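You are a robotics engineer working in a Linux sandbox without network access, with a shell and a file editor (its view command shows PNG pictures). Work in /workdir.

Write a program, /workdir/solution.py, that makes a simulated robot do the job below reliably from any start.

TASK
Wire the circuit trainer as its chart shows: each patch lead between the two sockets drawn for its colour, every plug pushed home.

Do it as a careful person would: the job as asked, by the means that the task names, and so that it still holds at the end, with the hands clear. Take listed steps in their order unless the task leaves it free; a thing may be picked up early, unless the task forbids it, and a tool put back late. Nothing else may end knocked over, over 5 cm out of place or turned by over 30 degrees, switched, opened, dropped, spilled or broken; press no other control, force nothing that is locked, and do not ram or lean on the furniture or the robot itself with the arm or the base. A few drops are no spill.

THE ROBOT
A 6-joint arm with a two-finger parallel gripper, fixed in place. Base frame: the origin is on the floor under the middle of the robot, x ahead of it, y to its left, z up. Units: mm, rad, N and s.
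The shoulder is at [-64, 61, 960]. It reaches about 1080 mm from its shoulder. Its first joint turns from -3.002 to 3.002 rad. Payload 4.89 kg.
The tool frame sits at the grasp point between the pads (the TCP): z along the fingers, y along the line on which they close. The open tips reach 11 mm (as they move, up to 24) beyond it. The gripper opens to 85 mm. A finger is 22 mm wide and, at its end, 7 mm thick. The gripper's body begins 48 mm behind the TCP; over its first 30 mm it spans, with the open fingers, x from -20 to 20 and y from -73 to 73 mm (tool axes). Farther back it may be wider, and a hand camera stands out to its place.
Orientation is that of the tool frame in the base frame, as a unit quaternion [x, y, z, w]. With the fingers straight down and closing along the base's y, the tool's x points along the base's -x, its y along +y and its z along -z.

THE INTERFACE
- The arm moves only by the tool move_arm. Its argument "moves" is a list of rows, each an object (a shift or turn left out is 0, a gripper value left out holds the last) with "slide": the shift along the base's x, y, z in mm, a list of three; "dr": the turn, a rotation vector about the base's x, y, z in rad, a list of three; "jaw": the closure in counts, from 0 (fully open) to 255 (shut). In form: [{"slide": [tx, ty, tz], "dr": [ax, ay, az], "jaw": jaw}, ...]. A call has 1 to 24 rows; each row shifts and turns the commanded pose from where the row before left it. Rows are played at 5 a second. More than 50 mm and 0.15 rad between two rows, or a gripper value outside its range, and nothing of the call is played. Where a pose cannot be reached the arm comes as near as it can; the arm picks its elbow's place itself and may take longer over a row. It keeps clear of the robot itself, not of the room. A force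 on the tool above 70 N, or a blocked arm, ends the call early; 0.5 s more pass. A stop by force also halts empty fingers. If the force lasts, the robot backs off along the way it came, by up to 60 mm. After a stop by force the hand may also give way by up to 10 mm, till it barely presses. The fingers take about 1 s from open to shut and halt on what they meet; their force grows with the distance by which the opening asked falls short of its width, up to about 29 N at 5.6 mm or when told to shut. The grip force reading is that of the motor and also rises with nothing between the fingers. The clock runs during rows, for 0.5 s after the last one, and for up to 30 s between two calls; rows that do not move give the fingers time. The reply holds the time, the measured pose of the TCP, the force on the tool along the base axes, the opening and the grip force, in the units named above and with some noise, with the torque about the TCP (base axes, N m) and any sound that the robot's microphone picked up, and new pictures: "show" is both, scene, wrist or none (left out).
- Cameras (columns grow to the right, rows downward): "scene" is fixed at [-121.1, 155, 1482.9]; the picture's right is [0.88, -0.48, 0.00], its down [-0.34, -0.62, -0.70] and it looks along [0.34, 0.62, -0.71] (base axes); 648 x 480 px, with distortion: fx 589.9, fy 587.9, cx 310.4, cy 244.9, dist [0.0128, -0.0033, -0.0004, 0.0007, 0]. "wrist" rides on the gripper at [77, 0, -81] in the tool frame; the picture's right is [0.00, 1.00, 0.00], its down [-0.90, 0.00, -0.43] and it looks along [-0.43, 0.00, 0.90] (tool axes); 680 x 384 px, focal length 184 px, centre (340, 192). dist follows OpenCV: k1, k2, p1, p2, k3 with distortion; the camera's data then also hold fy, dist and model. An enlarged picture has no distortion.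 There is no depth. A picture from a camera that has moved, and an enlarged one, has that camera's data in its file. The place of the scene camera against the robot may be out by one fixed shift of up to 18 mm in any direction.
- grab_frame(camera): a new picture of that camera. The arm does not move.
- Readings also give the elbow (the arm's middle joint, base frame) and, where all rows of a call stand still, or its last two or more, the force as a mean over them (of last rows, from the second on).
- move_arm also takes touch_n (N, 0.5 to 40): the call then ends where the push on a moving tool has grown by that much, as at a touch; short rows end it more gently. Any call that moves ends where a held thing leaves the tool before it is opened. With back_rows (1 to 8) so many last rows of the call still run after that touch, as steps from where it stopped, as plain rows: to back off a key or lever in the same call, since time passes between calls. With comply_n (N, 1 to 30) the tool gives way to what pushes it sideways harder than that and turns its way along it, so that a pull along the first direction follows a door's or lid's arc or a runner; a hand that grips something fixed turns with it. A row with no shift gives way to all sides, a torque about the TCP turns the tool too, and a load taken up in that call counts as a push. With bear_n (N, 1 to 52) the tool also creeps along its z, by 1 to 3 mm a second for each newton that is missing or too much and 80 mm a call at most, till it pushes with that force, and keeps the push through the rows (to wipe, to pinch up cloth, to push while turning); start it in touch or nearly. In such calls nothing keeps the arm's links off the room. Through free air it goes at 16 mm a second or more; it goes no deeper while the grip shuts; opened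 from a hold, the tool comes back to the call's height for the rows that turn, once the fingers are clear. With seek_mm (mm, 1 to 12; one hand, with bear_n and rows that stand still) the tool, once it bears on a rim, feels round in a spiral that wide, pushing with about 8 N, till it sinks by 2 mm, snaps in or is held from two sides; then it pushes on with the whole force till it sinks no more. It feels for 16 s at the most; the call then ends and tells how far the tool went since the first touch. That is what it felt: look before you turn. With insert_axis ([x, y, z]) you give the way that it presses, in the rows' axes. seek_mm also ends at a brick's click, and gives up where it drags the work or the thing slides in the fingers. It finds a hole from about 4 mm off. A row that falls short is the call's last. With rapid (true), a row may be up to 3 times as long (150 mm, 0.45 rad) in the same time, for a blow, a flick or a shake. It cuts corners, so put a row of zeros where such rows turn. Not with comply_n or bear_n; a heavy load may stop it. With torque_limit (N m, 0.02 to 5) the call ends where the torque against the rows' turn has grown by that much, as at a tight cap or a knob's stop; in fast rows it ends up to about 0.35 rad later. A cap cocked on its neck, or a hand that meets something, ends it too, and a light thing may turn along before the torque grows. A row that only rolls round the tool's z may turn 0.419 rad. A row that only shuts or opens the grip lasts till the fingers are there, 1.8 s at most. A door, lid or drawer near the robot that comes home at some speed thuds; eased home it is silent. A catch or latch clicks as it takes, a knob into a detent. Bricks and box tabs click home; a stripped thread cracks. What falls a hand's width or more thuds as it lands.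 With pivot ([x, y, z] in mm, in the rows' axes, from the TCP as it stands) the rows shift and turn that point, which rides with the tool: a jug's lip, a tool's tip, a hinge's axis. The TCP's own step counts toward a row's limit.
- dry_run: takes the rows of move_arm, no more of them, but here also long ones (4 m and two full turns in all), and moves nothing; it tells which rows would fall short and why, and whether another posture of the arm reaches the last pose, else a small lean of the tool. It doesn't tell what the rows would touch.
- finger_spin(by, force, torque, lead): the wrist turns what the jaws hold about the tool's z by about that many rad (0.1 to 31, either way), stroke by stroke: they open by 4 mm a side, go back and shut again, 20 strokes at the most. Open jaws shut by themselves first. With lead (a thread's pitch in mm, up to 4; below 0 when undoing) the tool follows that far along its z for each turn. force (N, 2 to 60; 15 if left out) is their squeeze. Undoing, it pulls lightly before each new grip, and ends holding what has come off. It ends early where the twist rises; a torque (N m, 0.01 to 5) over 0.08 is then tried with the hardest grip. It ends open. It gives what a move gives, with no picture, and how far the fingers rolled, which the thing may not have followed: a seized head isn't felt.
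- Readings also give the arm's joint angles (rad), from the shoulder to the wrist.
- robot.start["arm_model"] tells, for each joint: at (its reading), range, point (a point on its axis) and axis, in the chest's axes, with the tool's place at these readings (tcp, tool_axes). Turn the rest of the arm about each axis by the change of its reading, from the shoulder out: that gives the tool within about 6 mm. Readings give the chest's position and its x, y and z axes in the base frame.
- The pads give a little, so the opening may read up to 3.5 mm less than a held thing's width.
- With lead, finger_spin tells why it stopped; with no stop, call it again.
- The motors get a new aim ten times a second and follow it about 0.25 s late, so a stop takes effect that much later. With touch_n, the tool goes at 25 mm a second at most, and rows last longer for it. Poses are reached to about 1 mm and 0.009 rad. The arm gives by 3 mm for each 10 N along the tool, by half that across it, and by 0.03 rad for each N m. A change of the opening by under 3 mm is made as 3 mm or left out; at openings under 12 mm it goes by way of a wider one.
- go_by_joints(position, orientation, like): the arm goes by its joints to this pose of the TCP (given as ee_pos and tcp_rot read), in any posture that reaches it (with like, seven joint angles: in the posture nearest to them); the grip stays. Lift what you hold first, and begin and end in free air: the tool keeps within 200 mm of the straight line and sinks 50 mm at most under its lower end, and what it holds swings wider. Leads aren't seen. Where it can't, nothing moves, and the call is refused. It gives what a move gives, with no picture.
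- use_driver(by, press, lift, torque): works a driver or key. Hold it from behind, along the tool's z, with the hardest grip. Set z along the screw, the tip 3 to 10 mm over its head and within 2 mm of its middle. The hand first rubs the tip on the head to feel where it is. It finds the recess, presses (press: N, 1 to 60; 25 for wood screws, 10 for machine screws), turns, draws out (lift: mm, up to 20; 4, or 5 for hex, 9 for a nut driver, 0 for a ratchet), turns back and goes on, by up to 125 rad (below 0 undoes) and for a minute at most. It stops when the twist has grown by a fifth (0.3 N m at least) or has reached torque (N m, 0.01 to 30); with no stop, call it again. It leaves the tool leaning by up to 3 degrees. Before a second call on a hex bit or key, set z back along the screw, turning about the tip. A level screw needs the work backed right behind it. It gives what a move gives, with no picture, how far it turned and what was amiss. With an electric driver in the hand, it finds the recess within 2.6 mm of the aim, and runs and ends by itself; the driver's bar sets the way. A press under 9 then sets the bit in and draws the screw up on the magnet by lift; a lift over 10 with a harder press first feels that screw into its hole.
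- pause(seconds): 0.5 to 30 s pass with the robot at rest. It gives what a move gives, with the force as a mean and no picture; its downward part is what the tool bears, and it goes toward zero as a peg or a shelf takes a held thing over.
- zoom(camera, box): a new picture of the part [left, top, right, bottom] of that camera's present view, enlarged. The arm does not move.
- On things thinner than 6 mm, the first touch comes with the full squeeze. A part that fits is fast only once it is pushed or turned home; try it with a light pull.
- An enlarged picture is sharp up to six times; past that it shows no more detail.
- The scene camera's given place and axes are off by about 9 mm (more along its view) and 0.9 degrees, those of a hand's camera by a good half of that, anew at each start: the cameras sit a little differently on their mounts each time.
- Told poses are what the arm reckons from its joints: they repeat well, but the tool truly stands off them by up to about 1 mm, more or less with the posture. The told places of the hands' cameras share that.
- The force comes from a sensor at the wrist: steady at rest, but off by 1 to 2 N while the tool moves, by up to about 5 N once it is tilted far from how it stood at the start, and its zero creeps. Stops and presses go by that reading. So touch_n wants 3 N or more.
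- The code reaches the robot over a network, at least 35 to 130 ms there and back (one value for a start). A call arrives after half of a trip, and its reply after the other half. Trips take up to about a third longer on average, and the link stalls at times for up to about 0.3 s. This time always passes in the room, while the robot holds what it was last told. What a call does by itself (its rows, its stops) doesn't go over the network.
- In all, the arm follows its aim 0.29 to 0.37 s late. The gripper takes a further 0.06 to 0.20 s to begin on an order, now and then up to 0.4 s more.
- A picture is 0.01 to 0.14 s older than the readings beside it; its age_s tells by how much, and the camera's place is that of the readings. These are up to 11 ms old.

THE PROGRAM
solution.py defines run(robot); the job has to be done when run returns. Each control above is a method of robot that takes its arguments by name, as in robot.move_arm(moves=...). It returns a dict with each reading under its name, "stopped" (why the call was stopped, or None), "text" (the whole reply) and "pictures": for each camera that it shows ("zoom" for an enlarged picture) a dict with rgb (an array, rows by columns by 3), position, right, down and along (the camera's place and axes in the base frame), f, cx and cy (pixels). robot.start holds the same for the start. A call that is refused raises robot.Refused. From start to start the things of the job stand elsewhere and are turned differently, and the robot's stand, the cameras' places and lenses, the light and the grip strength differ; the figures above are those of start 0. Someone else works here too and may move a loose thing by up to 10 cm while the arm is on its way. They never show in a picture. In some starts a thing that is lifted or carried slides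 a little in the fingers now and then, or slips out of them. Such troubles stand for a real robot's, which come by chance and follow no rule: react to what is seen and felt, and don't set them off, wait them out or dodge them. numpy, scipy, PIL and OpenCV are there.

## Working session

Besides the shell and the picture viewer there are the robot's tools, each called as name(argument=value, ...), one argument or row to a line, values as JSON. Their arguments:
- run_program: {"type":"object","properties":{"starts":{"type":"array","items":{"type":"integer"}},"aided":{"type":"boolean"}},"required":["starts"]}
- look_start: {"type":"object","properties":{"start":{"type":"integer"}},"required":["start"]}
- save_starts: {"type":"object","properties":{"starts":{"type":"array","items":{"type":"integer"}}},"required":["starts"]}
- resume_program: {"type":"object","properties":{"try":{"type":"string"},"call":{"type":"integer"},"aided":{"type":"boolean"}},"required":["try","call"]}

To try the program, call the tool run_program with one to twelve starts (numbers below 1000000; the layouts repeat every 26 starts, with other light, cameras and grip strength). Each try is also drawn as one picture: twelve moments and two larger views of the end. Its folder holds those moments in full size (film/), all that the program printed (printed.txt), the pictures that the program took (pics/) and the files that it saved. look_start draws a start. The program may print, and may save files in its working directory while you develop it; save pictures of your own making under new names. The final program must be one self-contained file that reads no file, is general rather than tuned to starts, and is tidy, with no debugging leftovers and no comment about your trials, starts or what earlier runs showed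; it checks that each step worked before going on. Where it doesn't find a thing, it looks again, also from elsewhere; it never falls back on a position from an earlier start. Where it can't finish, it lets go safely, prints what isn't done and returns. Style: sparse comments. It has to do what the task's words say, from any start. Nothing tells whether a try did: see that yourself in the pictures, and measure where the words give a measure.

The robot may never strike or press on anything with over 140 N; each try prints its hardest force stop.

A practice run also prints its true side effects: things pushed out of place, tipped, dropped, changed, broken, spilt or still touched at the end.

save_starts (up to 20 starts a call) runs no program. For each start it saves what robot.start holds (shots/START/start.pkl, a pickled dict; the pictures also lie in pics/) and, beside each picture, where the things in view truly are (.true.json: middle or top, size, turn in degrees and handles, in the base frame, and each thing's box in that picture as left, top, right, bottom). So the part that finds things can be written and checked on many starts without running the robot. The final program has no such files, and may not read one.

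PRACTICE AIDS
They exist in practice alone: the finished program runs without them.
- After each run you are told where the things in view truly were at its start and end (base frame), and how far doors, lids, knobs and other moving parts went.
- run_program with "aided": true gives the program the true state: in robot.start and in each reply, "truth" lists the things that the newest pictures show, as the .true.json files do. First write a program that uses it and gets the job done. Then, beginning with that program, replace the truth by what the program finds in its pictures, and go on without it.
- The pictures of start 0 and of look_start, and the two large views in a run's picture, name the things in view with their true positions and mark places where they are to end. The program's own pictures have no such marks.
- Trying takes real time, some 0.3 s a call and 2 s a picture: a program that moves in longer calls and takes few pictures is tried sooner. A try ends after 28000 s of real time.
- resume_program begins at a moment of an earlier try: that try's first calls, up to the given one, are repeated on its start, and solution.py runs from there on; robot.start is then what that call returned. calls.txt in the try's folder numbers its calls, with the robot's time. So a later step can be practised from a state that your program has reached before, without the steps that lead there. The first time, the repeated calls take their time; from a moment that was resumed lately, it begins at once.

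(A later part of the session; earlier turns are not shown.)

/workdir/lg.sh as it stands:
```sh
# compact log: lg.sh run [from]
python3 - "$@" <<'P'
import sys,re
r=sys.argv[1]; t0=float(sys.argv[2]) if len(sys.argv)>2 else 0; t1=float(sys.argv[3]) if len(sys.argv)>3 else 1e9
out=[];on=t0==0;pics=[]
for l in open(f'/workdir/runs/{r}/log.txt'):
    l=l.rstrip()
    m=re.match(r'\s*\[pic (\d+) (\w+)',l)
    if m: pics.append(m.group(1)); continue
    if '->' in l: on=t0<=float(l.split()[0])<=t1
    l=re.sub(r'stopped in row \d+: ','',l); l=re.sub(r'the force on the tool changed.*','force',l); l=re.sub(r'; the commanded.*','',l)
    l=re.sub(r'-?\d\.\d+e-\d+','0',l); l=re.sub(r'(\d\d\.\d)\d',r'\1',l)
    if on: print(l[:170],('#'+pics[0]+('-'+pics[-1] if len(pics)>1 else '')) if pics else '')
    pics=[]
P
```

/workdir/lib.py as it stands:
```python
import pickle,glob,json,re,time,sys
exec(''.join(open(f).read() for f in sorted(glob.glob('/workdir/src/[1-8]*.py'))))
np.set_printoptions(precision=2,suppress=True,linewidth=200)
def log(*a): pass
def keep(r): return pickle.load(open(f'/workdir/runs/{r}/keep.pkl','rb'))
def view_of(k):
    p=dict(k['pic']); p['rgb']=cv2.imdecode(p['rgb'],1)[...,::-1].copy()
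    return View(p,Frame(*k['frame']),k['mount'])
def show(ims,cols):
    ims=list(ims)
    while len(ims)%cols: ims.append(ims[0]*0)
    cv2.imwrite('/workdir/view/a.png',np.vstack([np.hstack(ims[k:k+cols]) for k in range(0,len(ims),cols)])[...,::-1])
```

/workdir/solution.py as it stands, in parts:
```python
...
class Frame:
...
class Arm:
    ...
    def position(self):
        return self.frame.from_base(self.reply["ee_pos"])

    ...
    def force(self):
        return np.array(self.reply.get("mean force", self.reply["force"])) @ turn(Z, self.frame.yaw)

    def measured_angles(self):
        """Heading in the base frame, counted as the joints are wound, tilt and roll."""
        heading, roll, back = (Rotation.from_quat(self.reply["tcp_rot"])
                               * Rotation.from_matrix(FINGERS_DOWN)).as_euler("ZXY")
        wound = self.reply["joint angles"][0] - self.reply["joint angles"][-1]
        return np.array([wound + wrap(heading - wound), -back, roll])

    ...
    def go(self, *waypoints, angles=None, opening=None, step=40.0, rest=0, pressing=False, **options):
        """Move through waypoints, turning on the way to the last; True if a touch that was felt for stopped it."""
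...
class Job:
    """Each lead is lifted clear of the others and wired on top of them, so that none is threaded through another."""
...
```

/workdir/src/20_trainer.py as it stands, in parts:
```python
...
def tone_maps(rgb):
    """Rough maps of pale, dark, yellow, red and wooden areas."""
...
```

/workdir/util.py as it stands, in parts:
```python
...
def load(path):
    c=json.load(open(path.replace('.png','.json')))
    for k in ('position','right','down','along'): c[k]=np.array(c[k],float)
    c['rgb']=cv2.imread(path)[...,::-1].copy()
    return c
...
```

run_program(
  starts=[49,50,36,26,39,47,28,33],
)

```text
start 49: the program ran to its end; ended at 1315 s after 714 calls; force stops 0; side effects: none; picture: runs/017_start49/film.png
truly, at the start (base frame, mm): red patch lead middle [324.0, -530.0, 742.0]; red patch plug middle [426.0, -558.0, 745.0], turned -114.0 degrees; red patch plug middle [410.0, -592.0, 745.0], turned -114.0 degrees; orange patch lead middle [497.0, -335.0, 742.0]; orange patch plug middle [589.0, -388.0, 745.0], turned -130.0 degrees; orange patch plug middle [565.0, -417.0, 745.0], turned -130.0 degrees; yellow patch lead middle [428.0, -439.0, 743.0]; yellow patch plug middle [534.0, -448.0, 745.0], turned -110.0 degrees; yellow patch plug middle [522.0, -489.0, 745.0], turned -104.0 degrees; green patch lead middle [736.0, -191.0, 742.0]; green patch plug middle [770.0, -292.0, 745.0], turned -171.0 degrees; green patch plug middle [733.0, -297.0, 745.0], turned -171.0 degrees; blue patch lead middle [192.0, -543.0, 742.0]; blue patch plug middle [297.0, -552.0, 745.0], turned -105.0 degrees; blue patch plug middle [287.0, -589.0, 745.0], turned -105.0 degrees; purple patch lead middle [415.0, -435.0, 745.0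]
truly, at the end (base frame, mm): red patch lead middle [605.0, -332.0, 771.0]; red patch plug middle [623.0, -444.0, 780.0], turned 25.0 degrees; red patch plug middle [722.0, -346.0, 780.0], turned -135.0 degrees; orange patch lead middle [483.0, -446.0, 760.0]; orange patch plug middle [600.0, -467.0, 780.0], turned -134.0 degrees; orange patch plug middle [523.0, -544.0, 780.0], turned -134.0 degrees; yellow patch lead middle [389.0, -540.0, 760.0]; yellow patch plug middle [501.0, -566.0, 780.0], turned -135.0 degrees; yellow patch plug middle [424.0, -642.0, 780.0], turned -135.0 degrees; green patch lead middle [389.0, -601.0, 766.0]; green patch plug middle [401.0, -665.0, 780.0], turned -134.0 degrees; green patch plug middle [474.0, -593.0, 780.0], turned 44.0 degrees; blue patch lead middle [446.0, -493.0, 779.0]; blue patch plug middle [451.0, -616.0, 780.0], turned 41.0 degrees; blue patch plug middle [573.0, -494.0, 780.0], turned -135.0 degrees; purple patch lead middle [543.0, -394.0, 769.0]
 TROUBLE the lead is caught
 TROUBLE the fingers met something
 TROUBLE the plug is not where it was
 TROUBLE the lead is caught
 TROUBLE the lead is caught
All leads are wired as the chart shows, and every plug is home.

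start 50: the program ran to its end; ended at 517 s after 329 calls; force stops 0; side effects: none; picture: runs/017_start50/film.png
truly, at the start (base frame, mm): red patch lead middle [279.0, 687.0, 742.0]; red patch plug middle [231.0, 782.0, 745.0], turned 17.0 degrees; red patch plug middle [267.0, 793.0, 745.0], turned 17.0 degrees; orange patch lead middle [131.0, 589.0, 742.0]; orange patch plug middle [33.0, 627.0, 745.0], turned 58.0 degrees; orange patch plug middle [51.0, 661.0, 745.0], turned 58.0 degrees; yellow patch lead middle [163.0, 611.0, 744.0]; yellow patch plug middle [89.0, 687.0, 746.0], turned 35.0 degrees; yellow patch plug middle [120.0, 707.0, 745.0], turned 33.0 degrees; green patch lead middle [-144.0, 443.0, 742.0]; green patch plug middle [-204.0, 531.0, 745.0], turned 24.0 degrees; green patch plug middle [-169.0, 547.0, 745.0], turned 24.0 degrees; blue patch lead middle [303.0, 810.0, 742.0]; blue patch plug middle [235.0, 891.0, 745.0], turned 30.0 degrees; blue patch plug middle [268.0, 910.0, 745.0], turned 30.0 degrees; purple patch lead middle [203.0, 675.0, 742.0]
truly, at the end (base frame, mm): red patch lead middle [40.0, 625.0, 767.0]; red patch plug middle [28.0, 741.0, 780.0], turned 45.0 degrees; red patch plug middle [-71.0, 642.0, 780.0], turned 39.0 degrees; orange patch lead middle [131.0, 589.0, 742.0]; orange patch plug middle [33.0, 627.0, 745.0], turned 58.0 degrees; orange patch plug middle [51.0, 661.0, 745.0], turned 58.0 degrees; yellow patch lead middle [163.0, 611.0, 744.0]; yellow patch plug middle [89.0, 688.0, 746.0], turned 35.0 degrees; yellow patch plug middle [120.0, 707.0, 745.0], turned 33.0 degrees; green patch lead middle [-144.0, 443.0, 742.0]; green patch plug middle [-204.0, 531.0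, 745.0], turned 24.0 degrees; green patch plug middle [-169.0, 547.0, 745.0], turned 24.0 degrees; blue patch lead middle [303.0, 810.0, 742.0]; blue patch plug middle [235.0, 891.0, 745.0], turned 30.0 degrees; blue patch plug middle [268.0, 910.0, 745.0], turned 30.0 degrees; purple patch lead middle [104.0, 693.0, 766.0]
 TROUBLE no way to take the plug
 TROUBLE no way to take the plug
 TROUBLE the plug is not where it was
 TROUBLE the plug is not where it was
 TROUBLE no way to take the plug
 TROUBLE no way to take the plug
 TROUBLE no way to take the plug
 TROUBLE no way to take the plug
 TROUBLE no way to take the plug
 TROUBLE no way to take the plug
 TROUBLE the plug is not where it was
 TROUBLE the plug is not where it was
Not done: the black plug is not home in BATTERY-.
Not done: the orange plug is not home in FUSE-.
Not done: the blue plug is not home in LAMP+.
Not done: the orange plug is not home in SWITCH+.
Not done: the yellow plug is not home in SWITCH-.
Not done: the green plug is not home in MOTOR+.
Not done: the blue plug is not home in MOTOR-.
Not done: the yellow plug is not home in DIMMER+.
Not done: the green plug is not home in DIMMER-.

start 36: the program ran to its end; ended at 928 s after 548 calls; force stops 0; side effects: none; picture: runs/017_start36/film.png
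truly, at the start (base frame, mm): red patch lead middle [387.0, 687.0, 742.0]; red patch plug middle [296.0, 742.0, 745.0], turned 49.0 degrees; red patch plug middle [321.0, 770.0, 745.0], turned 49.0 degrees; orange patch lead middle [217.0, 540.0, 742.0]; orange patch plug middle [126.0, 593.0, 745.0], turned 50.0 degrees; orange patch plug middle [150.0, 622.0, 745.0], turned 50.0 degrees; yellow patch lead middle [215.0, 619.0, 742.0]; yellow patch plug middle [114.0, 676.0, 745.0], turned 54.0 degrees; yellow patch plug middle [172.0, 710.0, 745.0], turned 41.0 degrees; green patch lead middle [-19.0, 439.0, 742.0]; green patch plug middle [-92.0, 517.0, 745.0], turned 33.0 degrees; green patch plug middle [-60.0, 538.0, 745.0], turned 33.0 degrees; blue patch lead middle [365.0, 779.0, 742.0]; blue patch plug middle [299.0, 865.0, 745.0], turned 18.0 degrees; blue patch plug middle [336.0, 876.0, 745.0], turned 18.0 degrees; purple patch lead middle [252.0, 680.0, 742.0]
truly, at the end (base frame, mm): red patch lead middle [69.0, 574.0, 763.0]; red patch plug middle [-50.0, 593.0, 780.0], turned 45.0 degrees; red patch plug middle [49.0, 692.0, 780.0], turned 45.0 degrees; orange patch lead middle [171.0, 682.0, 767.0]; orange patch plug middle [148.0, 791.0, 780.0], turned 45.0 degrees; orange patch plug middle [72.0, 715.0, 780.0], turned -139.0 degrees; yellow patch lead middle [274.0, 786.0, 770.0]; yellow patch plug middle [247.0, 890.0, 780.0], turned 45.0 degrees; yellow patch plug middle [171.0, 813.0, 780.0], turned 40.0 degrees; green patch lead middle [300.0, 808.0, 767.0]; green patch plug middle [270.0, 912.0, 780.0], turned 45.0 degrees; green patch plug middle [198.0, 840.0, 780.0], turned -130.0 degrees; blue patch lead middle [221.0, 743.0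, 766.0]; blue patch plug middle [220.0, 863.0, 780.0], turned 179.0 degrees; blue patch plug middle [99.0, 741.0, 780.0], turned 45.0 degrees; purple patch lead middle [126.0, 639.0, 759.0]
 TROUBLE the lead slipped out
 TROUBLE the fingers met something
All leads are wired as the chart shows, and every plug is home.

start 26: the program ran to its end; ended at 964 s after 550 calls; force stops 0; side effects: none; picture: runs/017_start26/film.png
truly, at the start (base frame, mm): red patch lead middle [299.0, 781.0, 744.0]; red patch plug middle [218.0, 845.0, 745.0], turned 42.0 degrees; red patch plug middle [237.0, 870.0, 745.0], turned 40.0 degrees; orange patch lead middle [193.0, 578.0, 742.0]; orange patch plug middle [105.0, 638.0, 745.0], turned 45.0 degrees; orange patch plug middle [132.0, 665.0, 745.0], turned 45.0 degrees; yellow patch lead middle [190.0, 677.0, 742.0]; yellow patch plug middle [90.0, 709.0, 745.0], turned 62.0 degrees; yellow patch plug middle [108.0, 743.0, 745.0], turned 62.0 degrees; green patch lead middle [127.0, 503.0, 742.0]; green patch plug middle [21.0, 509.0, 745.0], turned 76.0 degrees; green patch plug middle [30.0, 546.0, 745.0], turned 76.0 degrees; blue patch lead middle [378.0, 772.0, 742.0]; blue patch plug middle [318.0, 859.0, 745.0], turned 24.0 degrees; blue patch plug middle [353.0, 874.0, 745.0], turned 24.0 degrees; purple patch lead middle [254.0, 749.0, 742.0]
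truly, at the end (base frame, mm): red patch lead middle [32.0, 614.0, 769.0]; red patch plug middle [14.0, 727.0, 780.0], turned -138.0 degrees; red patch plug middle [-85.0, 628.0, 780.0], turned 45.0 degrees; orange patch lead middle [137.0, 720.0, 766.0]; orange patch plug middle [113.0, 826.0, 780.0], turned 45.0 degrees; orange patch plug middle [36.0, 750.0, 780.0], turned -144.0 degrees; yellow patch lead middle [241.0, 814.0, 765.0]; yellow patch plug middle [212.0, 925.0, 780.0], turned -101.0 degrees; yellow patch plug middle [135.0, 849.0, 780.0], turned -135.0 degrees; green patch lead middle [250.0, 835.0, 758.0]; green patch plug middle [234.0, 948.0, 780.0], turned 45.0 degrees; green patch plug middle [162.0, 876.0, 780.0], turned -126.0 degrees; blue patch lead middle [187.0, 778.0, 767.0]; blue patch plug middle [185.0, 898.0, 780.0], turned 122.0 degrees; blue patch plug middle [63.0, 777.0, 780.0], turned 45.0 degrees; purple patch lead middle [91.0, 676.0, 758.0]
All leads are wired as the chart shows, and every plug is home.

start 39: the program ran to its end; ended at 1040 s after 582 calls; force stops 0; side effects: tr red a on the floor; tr red b on the floor; picture: runs/017_start39/film.png
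truly, at the start (base frame, mm): red patch lead middle [267.0, 744.0, 742.0]; red patch plug middle [181.0, 806.0, 745.0], turned 44.0 degrees; red patch plug middle [208.0, 832.0, 745.0], turned 44.0 degrees; orange patch lead middle [157.0, 553.0, 742.0]; orange patch plug middle [61.0, 598.0, 745.0], turned 54.0 degrees; orange patch plug middle [83.0, 629.0, 745.0], turned 54.0 degrees; yellow patch lead middle [129.0, 640.0, 742.0]; yellow patch plug middle [44.0, 705.0, 745.0], turned 38.0 degrees; yellow patch plug middle [75.0, 728.0, 745.0], turned 38.0 degrees; green patch lead middle [50.0, 455.0, 742.0]; green patch plug middle [-52.0, 484.0, 745.0], turned 64.0 degrees; green patch plug middle [-35.0, 518.0, 745.0], turned 63.0 degrees; blue patch lead middle [375.0, 722.0, 742.0]; blue patch plug middle [292.0, 788.0, 745.0], turned 41.0 degrees; blue patch plug middle [320.0, 813.0, 745.0], turned 41.0 degrees; purple patch lead middle [222.0, 695.0, 742.0]
truly, at the end (base frame, mm): orange patch lead middle [99.0, 684.0, 765.0]; orange patch plug middle [77.0, 791.0, 780.0], turned 45.0 degrees; orange patch plug middle [1.0, 715.0, 780.0], turned 35.0 degrees; yellow patch lead middle [141.0, 804.0, 775.0]; yellow patch plug middle [176.0, 890.0, 780.0], turned 45.0 degrees; yellow patch plug middle [100.0, 814.0, 780.0], turned -135.0 degrees; green patch lead middle [228.0, 806.0, 767.0]; green patch plug middle [200.0, 912.0, 780.0], turned 45.0 degrees; green patch plug middle [127.0, 840.0, 780.0], turned 55.0 degrees; blue patch lead middle [155.0, 739.0, 761.0]; blue patch plug middle [28.0, 741.0, 780.0], turned 45.0 degrees; blue patch plug middle [150.0, 863.0, 780.0], turned 45.0 degrees; purple patch lead middle [55.0, 639.0, 759.0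]; purple patch plug middle [-71.0, 642.0, 780.0], turned 45.0 degrees; purple patch plug middle [51.0, 764.0, 780.0], turned 45.0 degrees; black patch lead middle [-5.0, 572.0, 764.0]
 TROUBLE the lead slipped out
 TROUBLE no loose plug is in sight
 TROUBLE no loose plug is in sight
 TROUBLE no loose plug is in sight
 TROUBLE no loose plug is in sight
 TROUBLE no loose plug is in sight
 TROUBLE no loose plug is in sight
 TROUBLE no loose plug is in sight
 TROUBLE no loose plug is in sight
 TROUBLE no loose plug is in sight
 TROUBLE no loose plug is in sight
 TROUBLE no loose plug is in sight
 TROUBLE no loose plug is in sight
Not done: the red plug is not home in BATTERY+.
Not done: the red plug is not home in FUSE+.

start 47: the program ran to its end; ended at 20 s after 39 calls; force stops 0; side effects: none; picture: runs/017_start47/film.png
truly, at the start (base frame, mm): red patch lead middle [690.0, 401.0, 742.0]; red patch plug middle [698.0, 507.0, 745.0], turned -15.0 degrees; red patch plug middle [735.0, 497.0, 745.0], turned -15.0 degrees; orange patch lead middle [466.0, 344.0, 743.0]; orange patch plug middle [461.0, 449.0, 746.0], turned -7.0 degrees; orange patch plug middle [500.0, 444.0, 746.0], turned -7.0 degrees; yellow patch lead middle [530.0, 422.0, 742.0]; yellow patch plug middle [475.0, 511.0, 745.0], turned -6.0 degrees; yellow patch plug middle [513.0, 507.0, 745.0], turned -6.0 degrees; green patch lead middle [273.0, 391.0, 742.0]; green patch plug middle [285.0, 497.0, 745.0], turned -16.0 degrees; green patch plug middle [321.0, 486.0, 745.0], turned -16.0 degrees; blue patch lead middle [815.0, 447.0, 742.0]; blue patch plug middle [839.0, 550.0, 745.0], turned -23.0 degrees; blue patch plug middle [874.0, 535.0, 745.0],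 turned -23.0 degrees; purple patch lead middle [618.0, 405.0, 742.0]
truly, at the end (base frame, mm): red patch lead middle [690.0, 401.0, 742.0]; red patch plug middle [698.0, 507.0, 745.0], turned -15.0 degrees; red patch plug middle [735.0, 497.0, 745.0], turned -15.0 degrees; orange patch lead middle [466.0, 344.0, 743.0]; orange patch plug middle [461.0, 449.0, 746.0], turned -7.0 degrees; orange patch plug middle [500.0, 444.0, 746.0], turned -7.0 degrees; yellow patch lead middle [530.0, 422.0, 742.0]; yellow patch plug middle [475.0, 511.0, 745.0], turned -6.0 degrees; yellow patch plug middle [513.0, 507.0, 745.0], turned -6.0 degrees; green patch lead middle [273.0, 391.0, 742.0]; green patch plug middle [285.0, 497.0, 745.0], turned -16.0 degrees; green patch plug middle [321.0, 486.0, 745.0], turned -16.0 degrees; blue patch lead middle [815.0, 447.0, 742.0]; blue patch plug middle [839.0, 550.0, 745.0], turned -23.0 degrees; blue patch plug middle [874.0, 535.0, 745.0], turned -23.0 degrees; purple patch lead middle [618.0, 405.0, 742.0]
 TROUBLE the trainer is not in sight
 TROUBLE the trainer is not in sight
 TROUBLE the trainer is not in sight
Nothing is wired: the trainer is not in sight.

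start 28: the program ran to its end; ended at 991 s after 565 calls; force stops 0; side effects: none; picture: runs/017_start28/film.png
truly, at the start (base frame, mm): red patch lead middle [700.0, 387.0, 744.0]; red patch plug middle [693.0, 495.0, 745.0], turned -7.0 degrees; red patch plug middle [727.0, 487.0, 746.0], turned -2.0 degrees; orange patch lead middle [485.0, 413.0, 742.0]; orange patch plug middle [460.0, 516.0, 745.0], turned 3.0 degrees; orange patch plug middle [498.0, 518.0, 745.0], turned 3.0 degrees; yellow patch lead middle [542.0, 387.0, 743.0]; yellow patch plug middle [540.0, 493.0, 745.0], turned -5.0 degrees; yellow patch plug middle [571.0, 489.0, 745.0], turned -7.0 degrees; green patch lead middle [359.0, 415.0, 744.0]; green patch plug middle [306.0, 508.0, 745.0], turned 18.0 degrees; green patch plug middle [342.0, 520.0, 745.0], turned 17.0 degrees; blue patch lead middle [764.0, 398.0, 744.0]; blue patch plug middle [793.0, 494.0, 745.0], turned -27.0 degrees; blue patch plug middle [830.0, 486.0, 745.0], turned -28.0 degrees; purple patch lead middle [598.0, 382.0, 742.0]
truly, at the end (base frame, mm): red patch lead middle [400.0, 459.0, 762.0]; red patch plug middle [474.0, 554.0, 780.0], turned -180.0 degrees; red patch plug middle [334.0, 554.0, 780.0], turned 180.0 degrees; orange patch lead middle [560.0, 456.0, 758.0]; orange patch plug middle [506.0, 554.0, 780.0], turned 0.0 degrees; orange patch plug middle [614.0, 554.0, 780.0], turned 0.0 degrees; yellow patch lead middle [690.0, 457.0, 762.0]; yellow patch plug middle [646.0, 554.0, 780.0], turned 0.0 degrees; yellow patch plug middle [754.0, 554.0, 780.0], turned -159.0 degrees; green patch lead middle [728.0, 455.0, 765.0]; green patch plug middle [786.0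, 554.0, 780.0], turned 0.0 degrees; green patch plug middle [684.0, 554.0, 780.0], turned -180.0 degrees; blue patch lead middle [630.0, 460.0, 768.0]; blue patch plug middle [544.0, 554.0, 780.0], turned 0.0 degrees; blue patch plug middle [716.0, 554.0, 780.0], turned 0.0 degrees; purple patch lead middle [492.0, 463.0, 760.0]
 TROUBLE the lead slipped out
All leads are wired as the chart shows, and every plug is home.

start 33: the program ran to its end; ended at 911 s after 512 calls; force stops 0; side effects: tr yellow a on the floor; tr yellow b on the floor; picture: runs/017_start33/film.png
truly, at the start (base frame, mm): red patch lead middle [405.0, 668.0, 742.0]; red patch plug middle [368.0, 768.0, 745.0], turned 10.0 degrees; red patch plug middle [405.0, 774.0, 745.0], turned 10.0 degrees; orange patch lead middle [270.0, 548.0, 742.0]; orange patch plug middle [192.0, 620.0, 745.0], turned 37.0 degrees; orange patch plug middle [222.0, 643.0, 745.0], turned 37.0 degrees; yellow patch lead middle [291.0, 662.0, 744.0]; yellow patch plug middle [197.0, 715.0, 745.0], turned 49.0 degrees; yellow patch plug middle [225.0, 741.0, 745.0], turned 50.0 degrees; green patch lead middle [84.0, 409.0, 742.0]; green patch plug middle [10.0, 485.0, 745.0], turned 34.0 degrees; green patch plug middle [41.0, 507.0, 745.0], turned 34.0 degrees; blue patch lead middle [506.0, 828.0, 742.0]; blue patch plug middle [405.0, 858.0, 745.0], turned 63.0 degrees; blue patch plug middle [422.0, 892.0, 745.0], turned 63.0 degrees; purple patch lead middle [309.0, 664.0, 744.0]
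truly, at the end (base frame, mm): red patch lead middle [138.0, 571.0, 765.0]; red patch plug middle [21.0, 593.0, 780.0], turned 45.0 degrees; red patch plug middle [120.0, 692.0, 780.0], turned 45.0 degrees; orange patch lead middle [244.0, 685.0, 767.0]; orange patch plug middle [219.0, 791.0, 780.0], turned 45.0 degrees; orange patch plug middle [143.0, 715.0, 780.0], turned -129.0 degrees; yellow patch plug middle [393.0, 655.0, 5.0], turned -79.0 degrees; green patch lead middle [371.0, 822.0, 773.0]; green patch plug middle [268.0, 840.0, 780.0], turned 45.0 degrees; green patch plug middle [340.0, 912.0, 780.0], turned -135.0 degrees; blue patch lead middle [293.0, 742.0, 768.0]; blue patch plug middle [291.0, 863.0, 780.0], turned 148.0 degrees; blue patch plug middle [169.0, 741.0, 780.0], turned 45.0 degrees; purple patch lead middle [196.0, 644.0, 767.0]; purple patch plug middle [192.0, 764.0, 780.0], turned -134.0 degrees; purple patch plug middle [70.0, 642.0, 780.0], turned 45.0 degrees
 TROUBLE the lead slipped out
 TROUBLE no loose plug is in sight
 TROUBLE no loose plug is in sight
 TROUBLE no loose plug is in sight
 TROUBLE no loose plug is in sight
 TROUBLE no loose plug is in sight
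 TROUBLE no loose plug is in sight
 TROUBLE no loose plug is in sight
 TROUBLE no loose plug is in sight
 TROUBLE no loose plug is in sight
 TROUBLE no loose plug is in sight
 TROUBLE no loose plug is in sight
Not done: the yellow plug is not home in SWITCH-.
Not done: the yellow plug is not home in DIMMER+.
```

```bash
cd /workdir; cat runs/017_start47/log.txt | head -12; ls runs/017_start47/pics | head -30; for r in 39 33 36 28; do echo == $r; sh lg.sh 017_start$r | grep -B7 -A1 "slipped out"; done
```

```text
trainer scene 0.55
trainer wrist 0.61
trainer scene 0.55
trainer wrist 0.55
trainer scene 0.55
trainer wrist 0.55
trainer scene 0.55
trainer wrist 0.54
 TROUBLE the trainer is not in sight
trainer scene 0.55
trainer wrist 0.53
trainer scene 0.55
000_scene.json
000_scene.png
000_wrist.json
000_wrist.png
001_scene.json
001_scene.png
002_wrist.json
002_wrist.png
004_scene.json
004_scene.png
005_wrist.json
005_wrist.png
007_scene.json
007_scene.png
008_wrist.json
008_wrist.png
010_scene.json
010_scene.png
011_wrist.json
011_wrist.png
014_scene.json
014_scene.png
015_wrist.json
015_wrist.png
017_scene.json
017_scene.png
018_wrist.json
018_wrist.png
020_scene.json
020_scene.png
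== 39
 seated -0.75 #121
 red 4.0 False [5.7, 8.6] #122-123
 yellow 4.0 False [6.6, 7.8] 
639.3 red -> 0 [ -76. -176. 5.5] -0.08 0.97 
 plug [ -76.7 -175.2 6. ] -0.02 0.0 0.70 grip [-123.4 -3.48 18.5 ] [-0.03 0. 0. ] 15 2.60 0.03 cable! #124-126
 there 0.67 #127
 gripped 2.8 39.7 [-0.26 0.01 2.58] [0.37 0.12 0.49] 
 TROUBLE the lead slipped out 
 yellow 2.0 False [4.7, 5.8] #128-129
== 33
 held gap -0.5 #144
 seated -0.5 #145
 yellow 2.0 False [4.7, 6.1] #146-147
794.2 yellow -> 9 [-50. -24. 5.5] 0.08 0.85 
 plug [-52.2 -24. 5.75] 0.11 0.01 0.63 grip [-122.3 -17.3 18.7] [0.11 0. 0. ] 15 2.29 0.01 cable! #148-150
 there 0.89 #151
 gripped 3.0 31.1 [ 1.34 -0.39 0.36] [ 0.32 -0.53 -0.04] 
 TROUBLE the lead slipped out 
 TROUBLE no loose plug is in sight #152-153
== 36
 seated -0.25 #139
 yellow 2.0 False [3.9, 6.3] #140-141
722.0 yellow -> 12 [-68. 50. 5.5] 0.17 0.62 
 plug [-66.5 49. 5.75] 0.12 0.0 0.62 grip [-110.6 -0.18 18.7] [-0.18 0. 0. ] 15 2.18 0.00 cable! #142-144
 there 0.92 #145
 gripped 2.8 22.8 [ 0.31 0.23 -0.02] [0.67 0.94 0.19] 
 STOP the held thing left the tool 
 TROUBLE the lead slipped out 
 yellow 0.0 False [0.6, 0.7] #146-147
== 28
 green 5.0 True [9.3, 8.1] 
 blue 4.5 False [6.4, 5.6] 
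 black 3.0 False [6.2, 5.9] 
269.5 yellow -> 12 [-74. 20. 5.5] -0.08 0.97 
 plug [-74.7 20.5 6. ] -0.11 0.0 0.81 grip [-108.2 22.9 18.5 ] [-0.21 0. 0. ] 15 2.17 0.00 cable! #56-58
 there 0.70 #59
 gripped 2.7 37.0 [ 0.32 -0.48 1.2 ] [ 0.39 -0.74 0.22] 
 TROUBLE the lead slipped out 
 red 2.5 False [3.5, 3.4] #60-61
```

View /workdir/runs/017_start47/film.png

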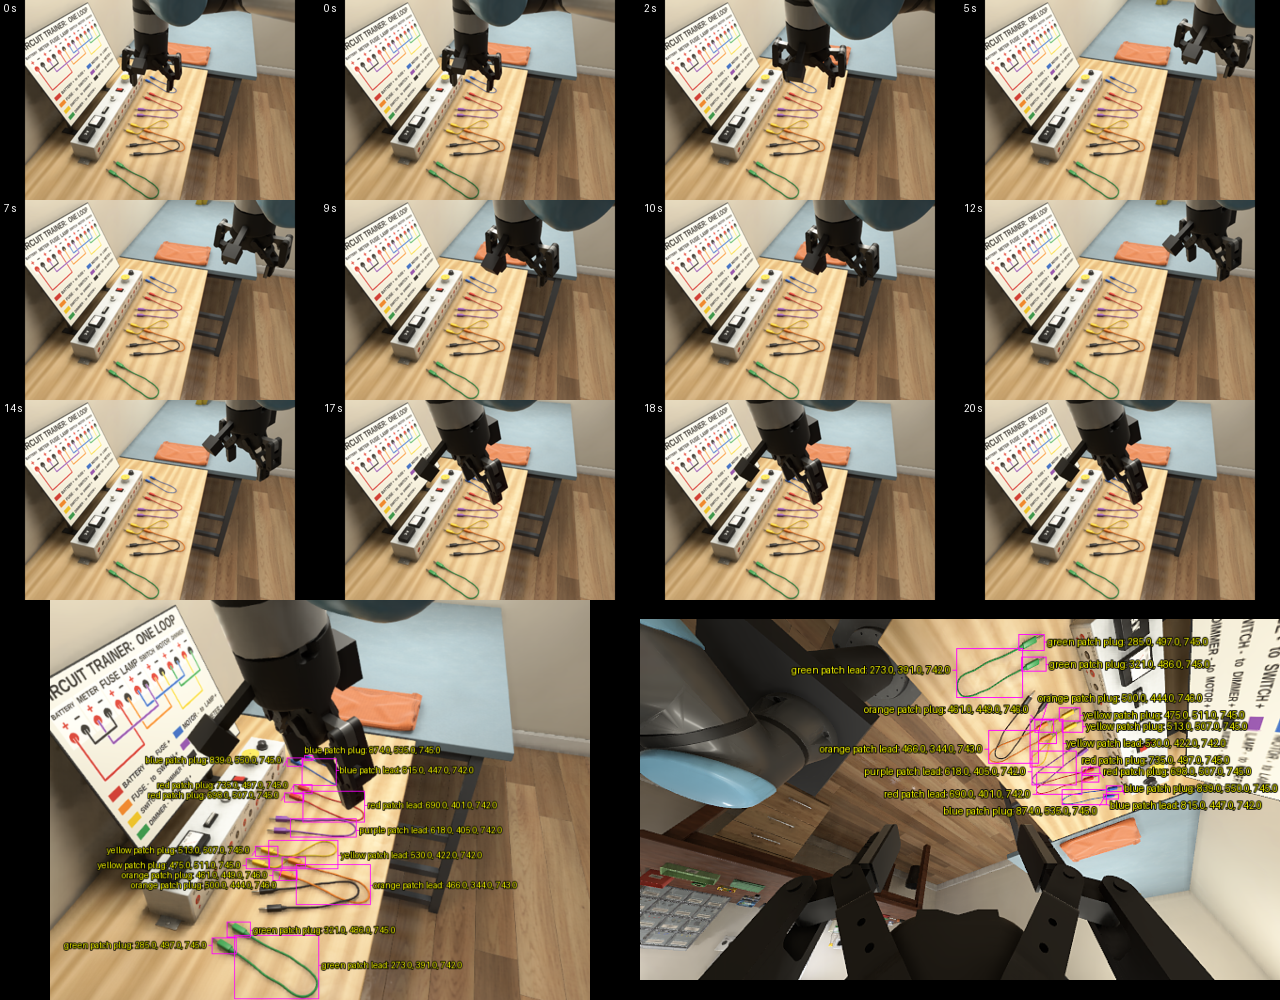

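```bash
cd /workdir && cat > t5.py <<'E'
from lib import *
from PIL import Image
def pic(path):
    j=json.load(open(path+'.json')); p={k:(np.array(v) if isinstance(v,list) else v) for k,v in j.items()}; p['rgb']=np.array(Image.open(path+'.png').convert('RGB')); return p
p=pic('runs/017_start47/pics/007_scene'); print(p.keys())
rgb=p['rgb']; hsv=cv2.cvtColor(rgb.astype(np.float32)/255,cv2.COLOR_RGB2HSV)
m=tone_maps(rgb)
ims=[rgb]+[np.dstack([m[k]*255]*3).astype(np.uint8) for k in m]
show([cv2.resize(i[100:420,40:400],None,fx=1.3,fy=1.3) for i in ims],3)
print(hsv[176:192:3,228:246:3].round(2))
E
python3 t5.py
```

```text
dict_keys(['position', 'right', 'down', 'along', 'f', 'cx', 'cy', 'fy', 'dist', 'model', 'age_s', 'rgb'])
[[[35.14  0.46  0.94]
  [36.59  0.33  0.97]
  [48.75  0.06  1.  ]
  [50.    0.05  1.  ]
  [51.43  0.05  1.  ]
  [50.77  0.05  1.  ]]

 [[36.77  0.37  0.98]
  [52.8   0.1   1.  ]
  [60.    0.16  1.  ]
  [56.04  0.36  0.98]
  [55.6   0.44  0.97]
  [54.95  0.43  0.98]]

 [[43.9   0.16  1.  ]
  [53.93  0.36  0.98]
  [55.54  0.58  1.  ]
  [55.6   0.59  1.  ]
  [55.42  0.56  1.  ]
  [56.35  0.58  1.  ]]

 [[50.4   0.1   1.  ]
  [54.74  0.54  1.  ]
  [56.03  0.59  1.  ]
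  [56.35  0.58  1.  ]
  [57.    0.55  1.  ]
  [55.6   0.59  1.  ]]

 [[39.13  0.09  0.98]
  [48.    0.45  0.78]
  [56.57  0.55  1.  ]
  [55.63  0.59  1.  ]
  [55.63  0.59  1.  ]
  [55.86  0.57  1.  ]]

 [[38.18  0.09  0.95]
  [36.92  0.13  0.81]
  [41.25  0.29  0.66]
  [44.81  0.47  0.66]
  [44.29  0.53  0.62]
  [43.12  0.37  0.68]]]
```

View /workdir/view/a.png

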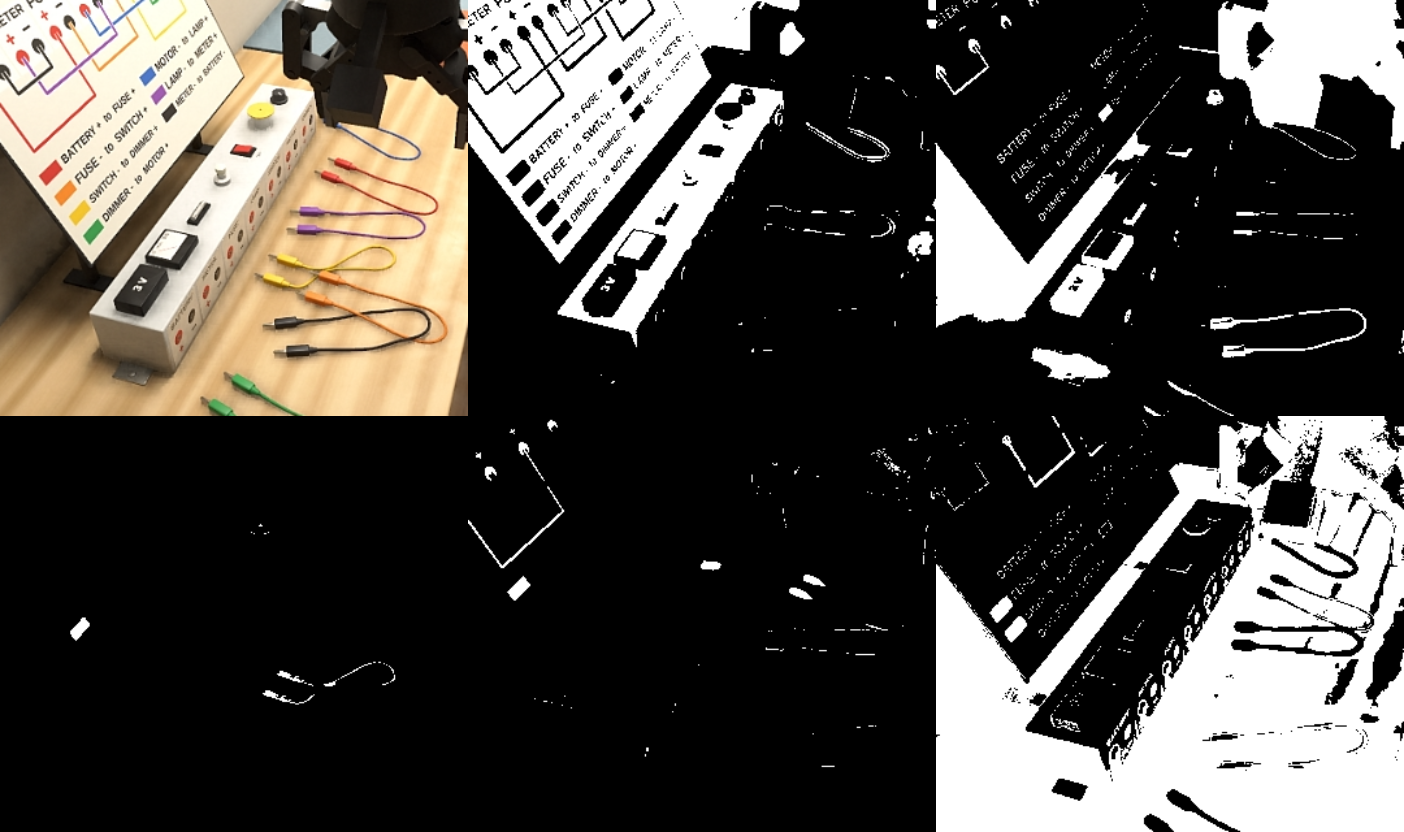

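```bash
cd /workdir && head -5 runs/017_start39/calls.txt; for r in 39:655:680 33:810:835 28:285:305 36:735:760; do IFS=: read a b c <<< "$r"; echo == $a; awk -v b=$b -v c=$c '{t=$0; match($0,/[0-9]+\.[0-9]+ s/); x=substr($0,RSTART,RLENGTH)+0; if (x>=b && x<=c) print substr($0,1,170)}' runs/017_start$a/calls.txt; done; ls runs/017_start39/film
```

```text
1 0.1 s grab_frame
2 5.1 s move_arm
3 5.1 s grab_frame
4 7.2 s move_arm
5 7.3 s grab_frame
== 39
380 655.2 s move_arm
381 656.8 s move_arm
382 664.9 s move_arm
383 676.2 s move_arm
384 677.6 s move_arm
385 678.5 s move_arm
== 33
450 810.0 s move_arm
451 811.6 s move_arm
452 820.8 s move_arm
453 832.2 s move_arm
454 833.5 s move_arm
455 834.5 s move_arm
== 28
173 285.9 s move_arm
174 287.7 s move_arm
175 296.6 s move_arm
== 36
427 735.7 s move_arm
428 738.2 s move_arm
429 739.6 s move_arm
430 748.7 s move_arm
431 759.3 s move_arm
00_0s.png
01_35s.png
02_78s.png
03_126s.png
04_181s.png
05_261s.png
06_328s.png
07_458s.png
08_629s.png
09_790s.png
10_924s.png
11_1040s.png
```

```bash
cd /workdir && cat > resume_head.py <<'E'

def resumed(robot, run, call, seated=None):
    """DEV: a Job in the state of an earlier try."""
    K = pickle.load(open(f"/workdir/runs/{run}/keep.pkl", "rb"))
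    n = int(run.split("start")[1])
    t = float([l for l in open(f"/workdir/runs/{run}/calls.txt") if l.split()[0] == str(call)][0].split()[1])
    k = [k for k in K if k["t"] <= t + 0.05][-1]
    first = pickle.load(open(f"/workdir/shots/{n}/start.pkl", "rb"))
    class R(_Spy):
        start = first
    job = Job(R(robot))
    arm = job.arm
    arm.reply = robot.start if "ee_pos" in robot.start else robot.pause(seconds=0.5)
    arm.frame, arm.mount = Frame(*k["frame"]), k["mount"]
    arm.aim, arm.angles = np.array(arm.reply["ee_pos"]), arm.measured_angles()
    job.wiring = dict(red=[0, 4], orange=[5, 8], yellow=[9, 12], green=[10, 13], blue=[6, 11], purple=[2, 7], black=[1, 3])
    job.seated = set(k["seated"]); job.home = set(k["seated"])
    return job
E
cat > e_slip.py <<'E'
def run(robot):
    job = resumed(robot, "017_start39", 381)
    arm = job.arm
    def say(tag): print(tag, arm.position.round(), arm.width, arm.reply["grasp_force"], arm.force.round(1), arm.reply["stopped"])
    say("start")
    p = arm.target
    pts = [p + 50 * Z, np.array([-270, p[1], p[2] + 50]), np.array([-230, p[1], 130])] + list(np.linspace([-230, p[1], 130], [-200, p[1], 395], 6)[1:])
    for q in pts:
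        arm.go(q, touch_n=6, step=20); say("")
        robot.grab_frame(camera="scene"); robot.zoom(camera="wrist", box=[255, 170, 425, 266])
E
cat src/[1-8]*.py src/90_dev.py resume_head.py e_slip.py > solution.py
```

```text
(no output)
```

save_starts(
  starts=[49,50,36,26,39,47,28,33],
)

```text
shots/49: start.pkl, pics/000_scene.true.json, pics/000_wrist.true.json
shots/50: start.pkl, pics/000_scene.true.json, pics/000_wrist.true.json
shots/36: start.pkl, pics/000_scene.true.json, pics/000_wrist.true.json
shots/26: start.pkl, pics/000_scene.true.json, pics/000_wrist.true.json
shots/39: start.pkl, pics/000_scene.true.json, pics/000_wrist.true.json
shots/47: start.pkl, pics/000_scene.true.json, pics/000_wrist.true.json
shots/28: start.pkl, pics/000_scene.true.json, pics/000_wrist.true.json
shots/33: start.pkl, pics/000_scene.true.json, pics/000_wrist.true.json
```

resume_program(
  try="017_start39",
  call=381,
)

```text
start 39: the program ran to its end; ended at 682 s after 24 calls; force stops 0; side effects: tr red is still touched; picture: runs/019_start39/film.png
truly, at the start (base frame, mm): red patch lead middle [267.0, 744.0, 742.0]; red patch plug middle [181.0, 806.0, 745.0], turned 44.0 degrees; red patch plug middle [208.0, 832.0, 745.0], turned 44.0 degrees; orange patch lead middle [157.0, 553.0, 742.0]; orange patch plug middle [61.0, 598.0, 745.0], turned 54.0 degrees; orange patch plug middle [83.0, 629.0, 745.0], turned 54.0 degrees; yellow patch lead middle [129.0, 640.0, 742.0]; yellow patch plug middle [44.0, 705.0, 745.0], turned 38.0 degrees; yellow patch plug middle [75.0, 728.0, 745.0], turned 38.0 degrees; green patch lead middle [50.0, 455.0, 742.0]; green patch plug middle [-52.0, 484.0, 745.0], turned 64.0 degrees;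 green patch plug middle [-35.0, 518.0, 745.0], turned 63.0 degrees; blue patch lead middle [375.0, 722.0, 742.0]; blue patch plug middle [292.0, 788.0, 745.0], turned 41.0 degrees; blue patch plug middle [320.0, 813.0, 745.0], turned 41.0 degrees; purple patch lead middle [222.0, 695.0, 742.0]
truly, at the end (base frame, mm): red patch lead middle [310.0, 735.0, 1045.0]; red patch plug middle [316.0, 729.0, 903.0], turned 134.0 degrees; red patch plug middle [268.0, 777.0, 997.0], turned 136.0 degrees; orange patch lead middle [96.0, 683.0, 764.0]; orange patch plug middle [77.0, 791.0, 780.0], turned 45.0 degrees; orange patch plug middle [1.0, 715.0, 780.0], turned -14.0 degrees; yellow patch lead middle [129.0, 640.0, 742.0]; yellow patch plug middle [44.0, 705.0, 745.0], turned 38.0 degrees; yellow patch plug middle [75.0, 728.0, 745.0], turned 38.0 degrees; green patch lead middle [228.0, 805.0, 767.0]; green patch plug middle [200.0, 912.0, 780.0], turned 45.0 degrees; green patch plug middle [127.0, 840.0, 780.0], turned -7.0 degrees; blue patch lead middle [154.0, 738.0, 761.0]; blue patch plug middle [28.0, 741.0, 780.0], turned 45.0 degrees; blue patch plug middle [150.0, 863.0, 780.0], turned 45.0 degrees; purple patch lead middle [58.0, 639.0, 770.0]
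start [-200. -178.   25.] 2.8 40.1 [-0.3  0.   2.6] None
 [-200. -179.   74.] 2.4 39.7 [-0.6 -0.8 -1.2] None
 [-270. -179.   74.] 2.4 39.5 [-0.4 -0.6 -0.4] None
 [-230. -179.  129.] 2.0 39.8 [ 0.2 -1.2 -0.6] None
 [-224. -179.  183.] 1.2 39.9 [ 0.2 -1.5 -0.9] None
 [-218. -179.  236.] 0.8 39.5 [-0.4 -0.9 -0.9] None
 [-212. -179.  289.] 0.4 39.7 [ 0.  -1.1 -0.3] None
 [-207. -179.  342.] 0.4 40.3 [ 0.1 -1.5 -2. ] None
 [-201. -178.  395.] 0.4 39.7 [ 0.1 -1.  -0.5] None
```

```bash
cd /workdir && python3 - <<'E'
from lib import *
fs=sorted(glob.glob('runs/019_start39/pics/*zoom*.png')); gs=sorted(glob.glob('runs/019_start39/pics/*scene.png'))
ims=[cv2.resize(cv2.imread(f)[...,::-1],(400,226)) for f in fs]+[cv2.resize(cv2.imread(f)[...,::-1],(400,296))[35:261] for f in gs[-8::2]]
show(ims,4)
E
```

```text
(no output)
```

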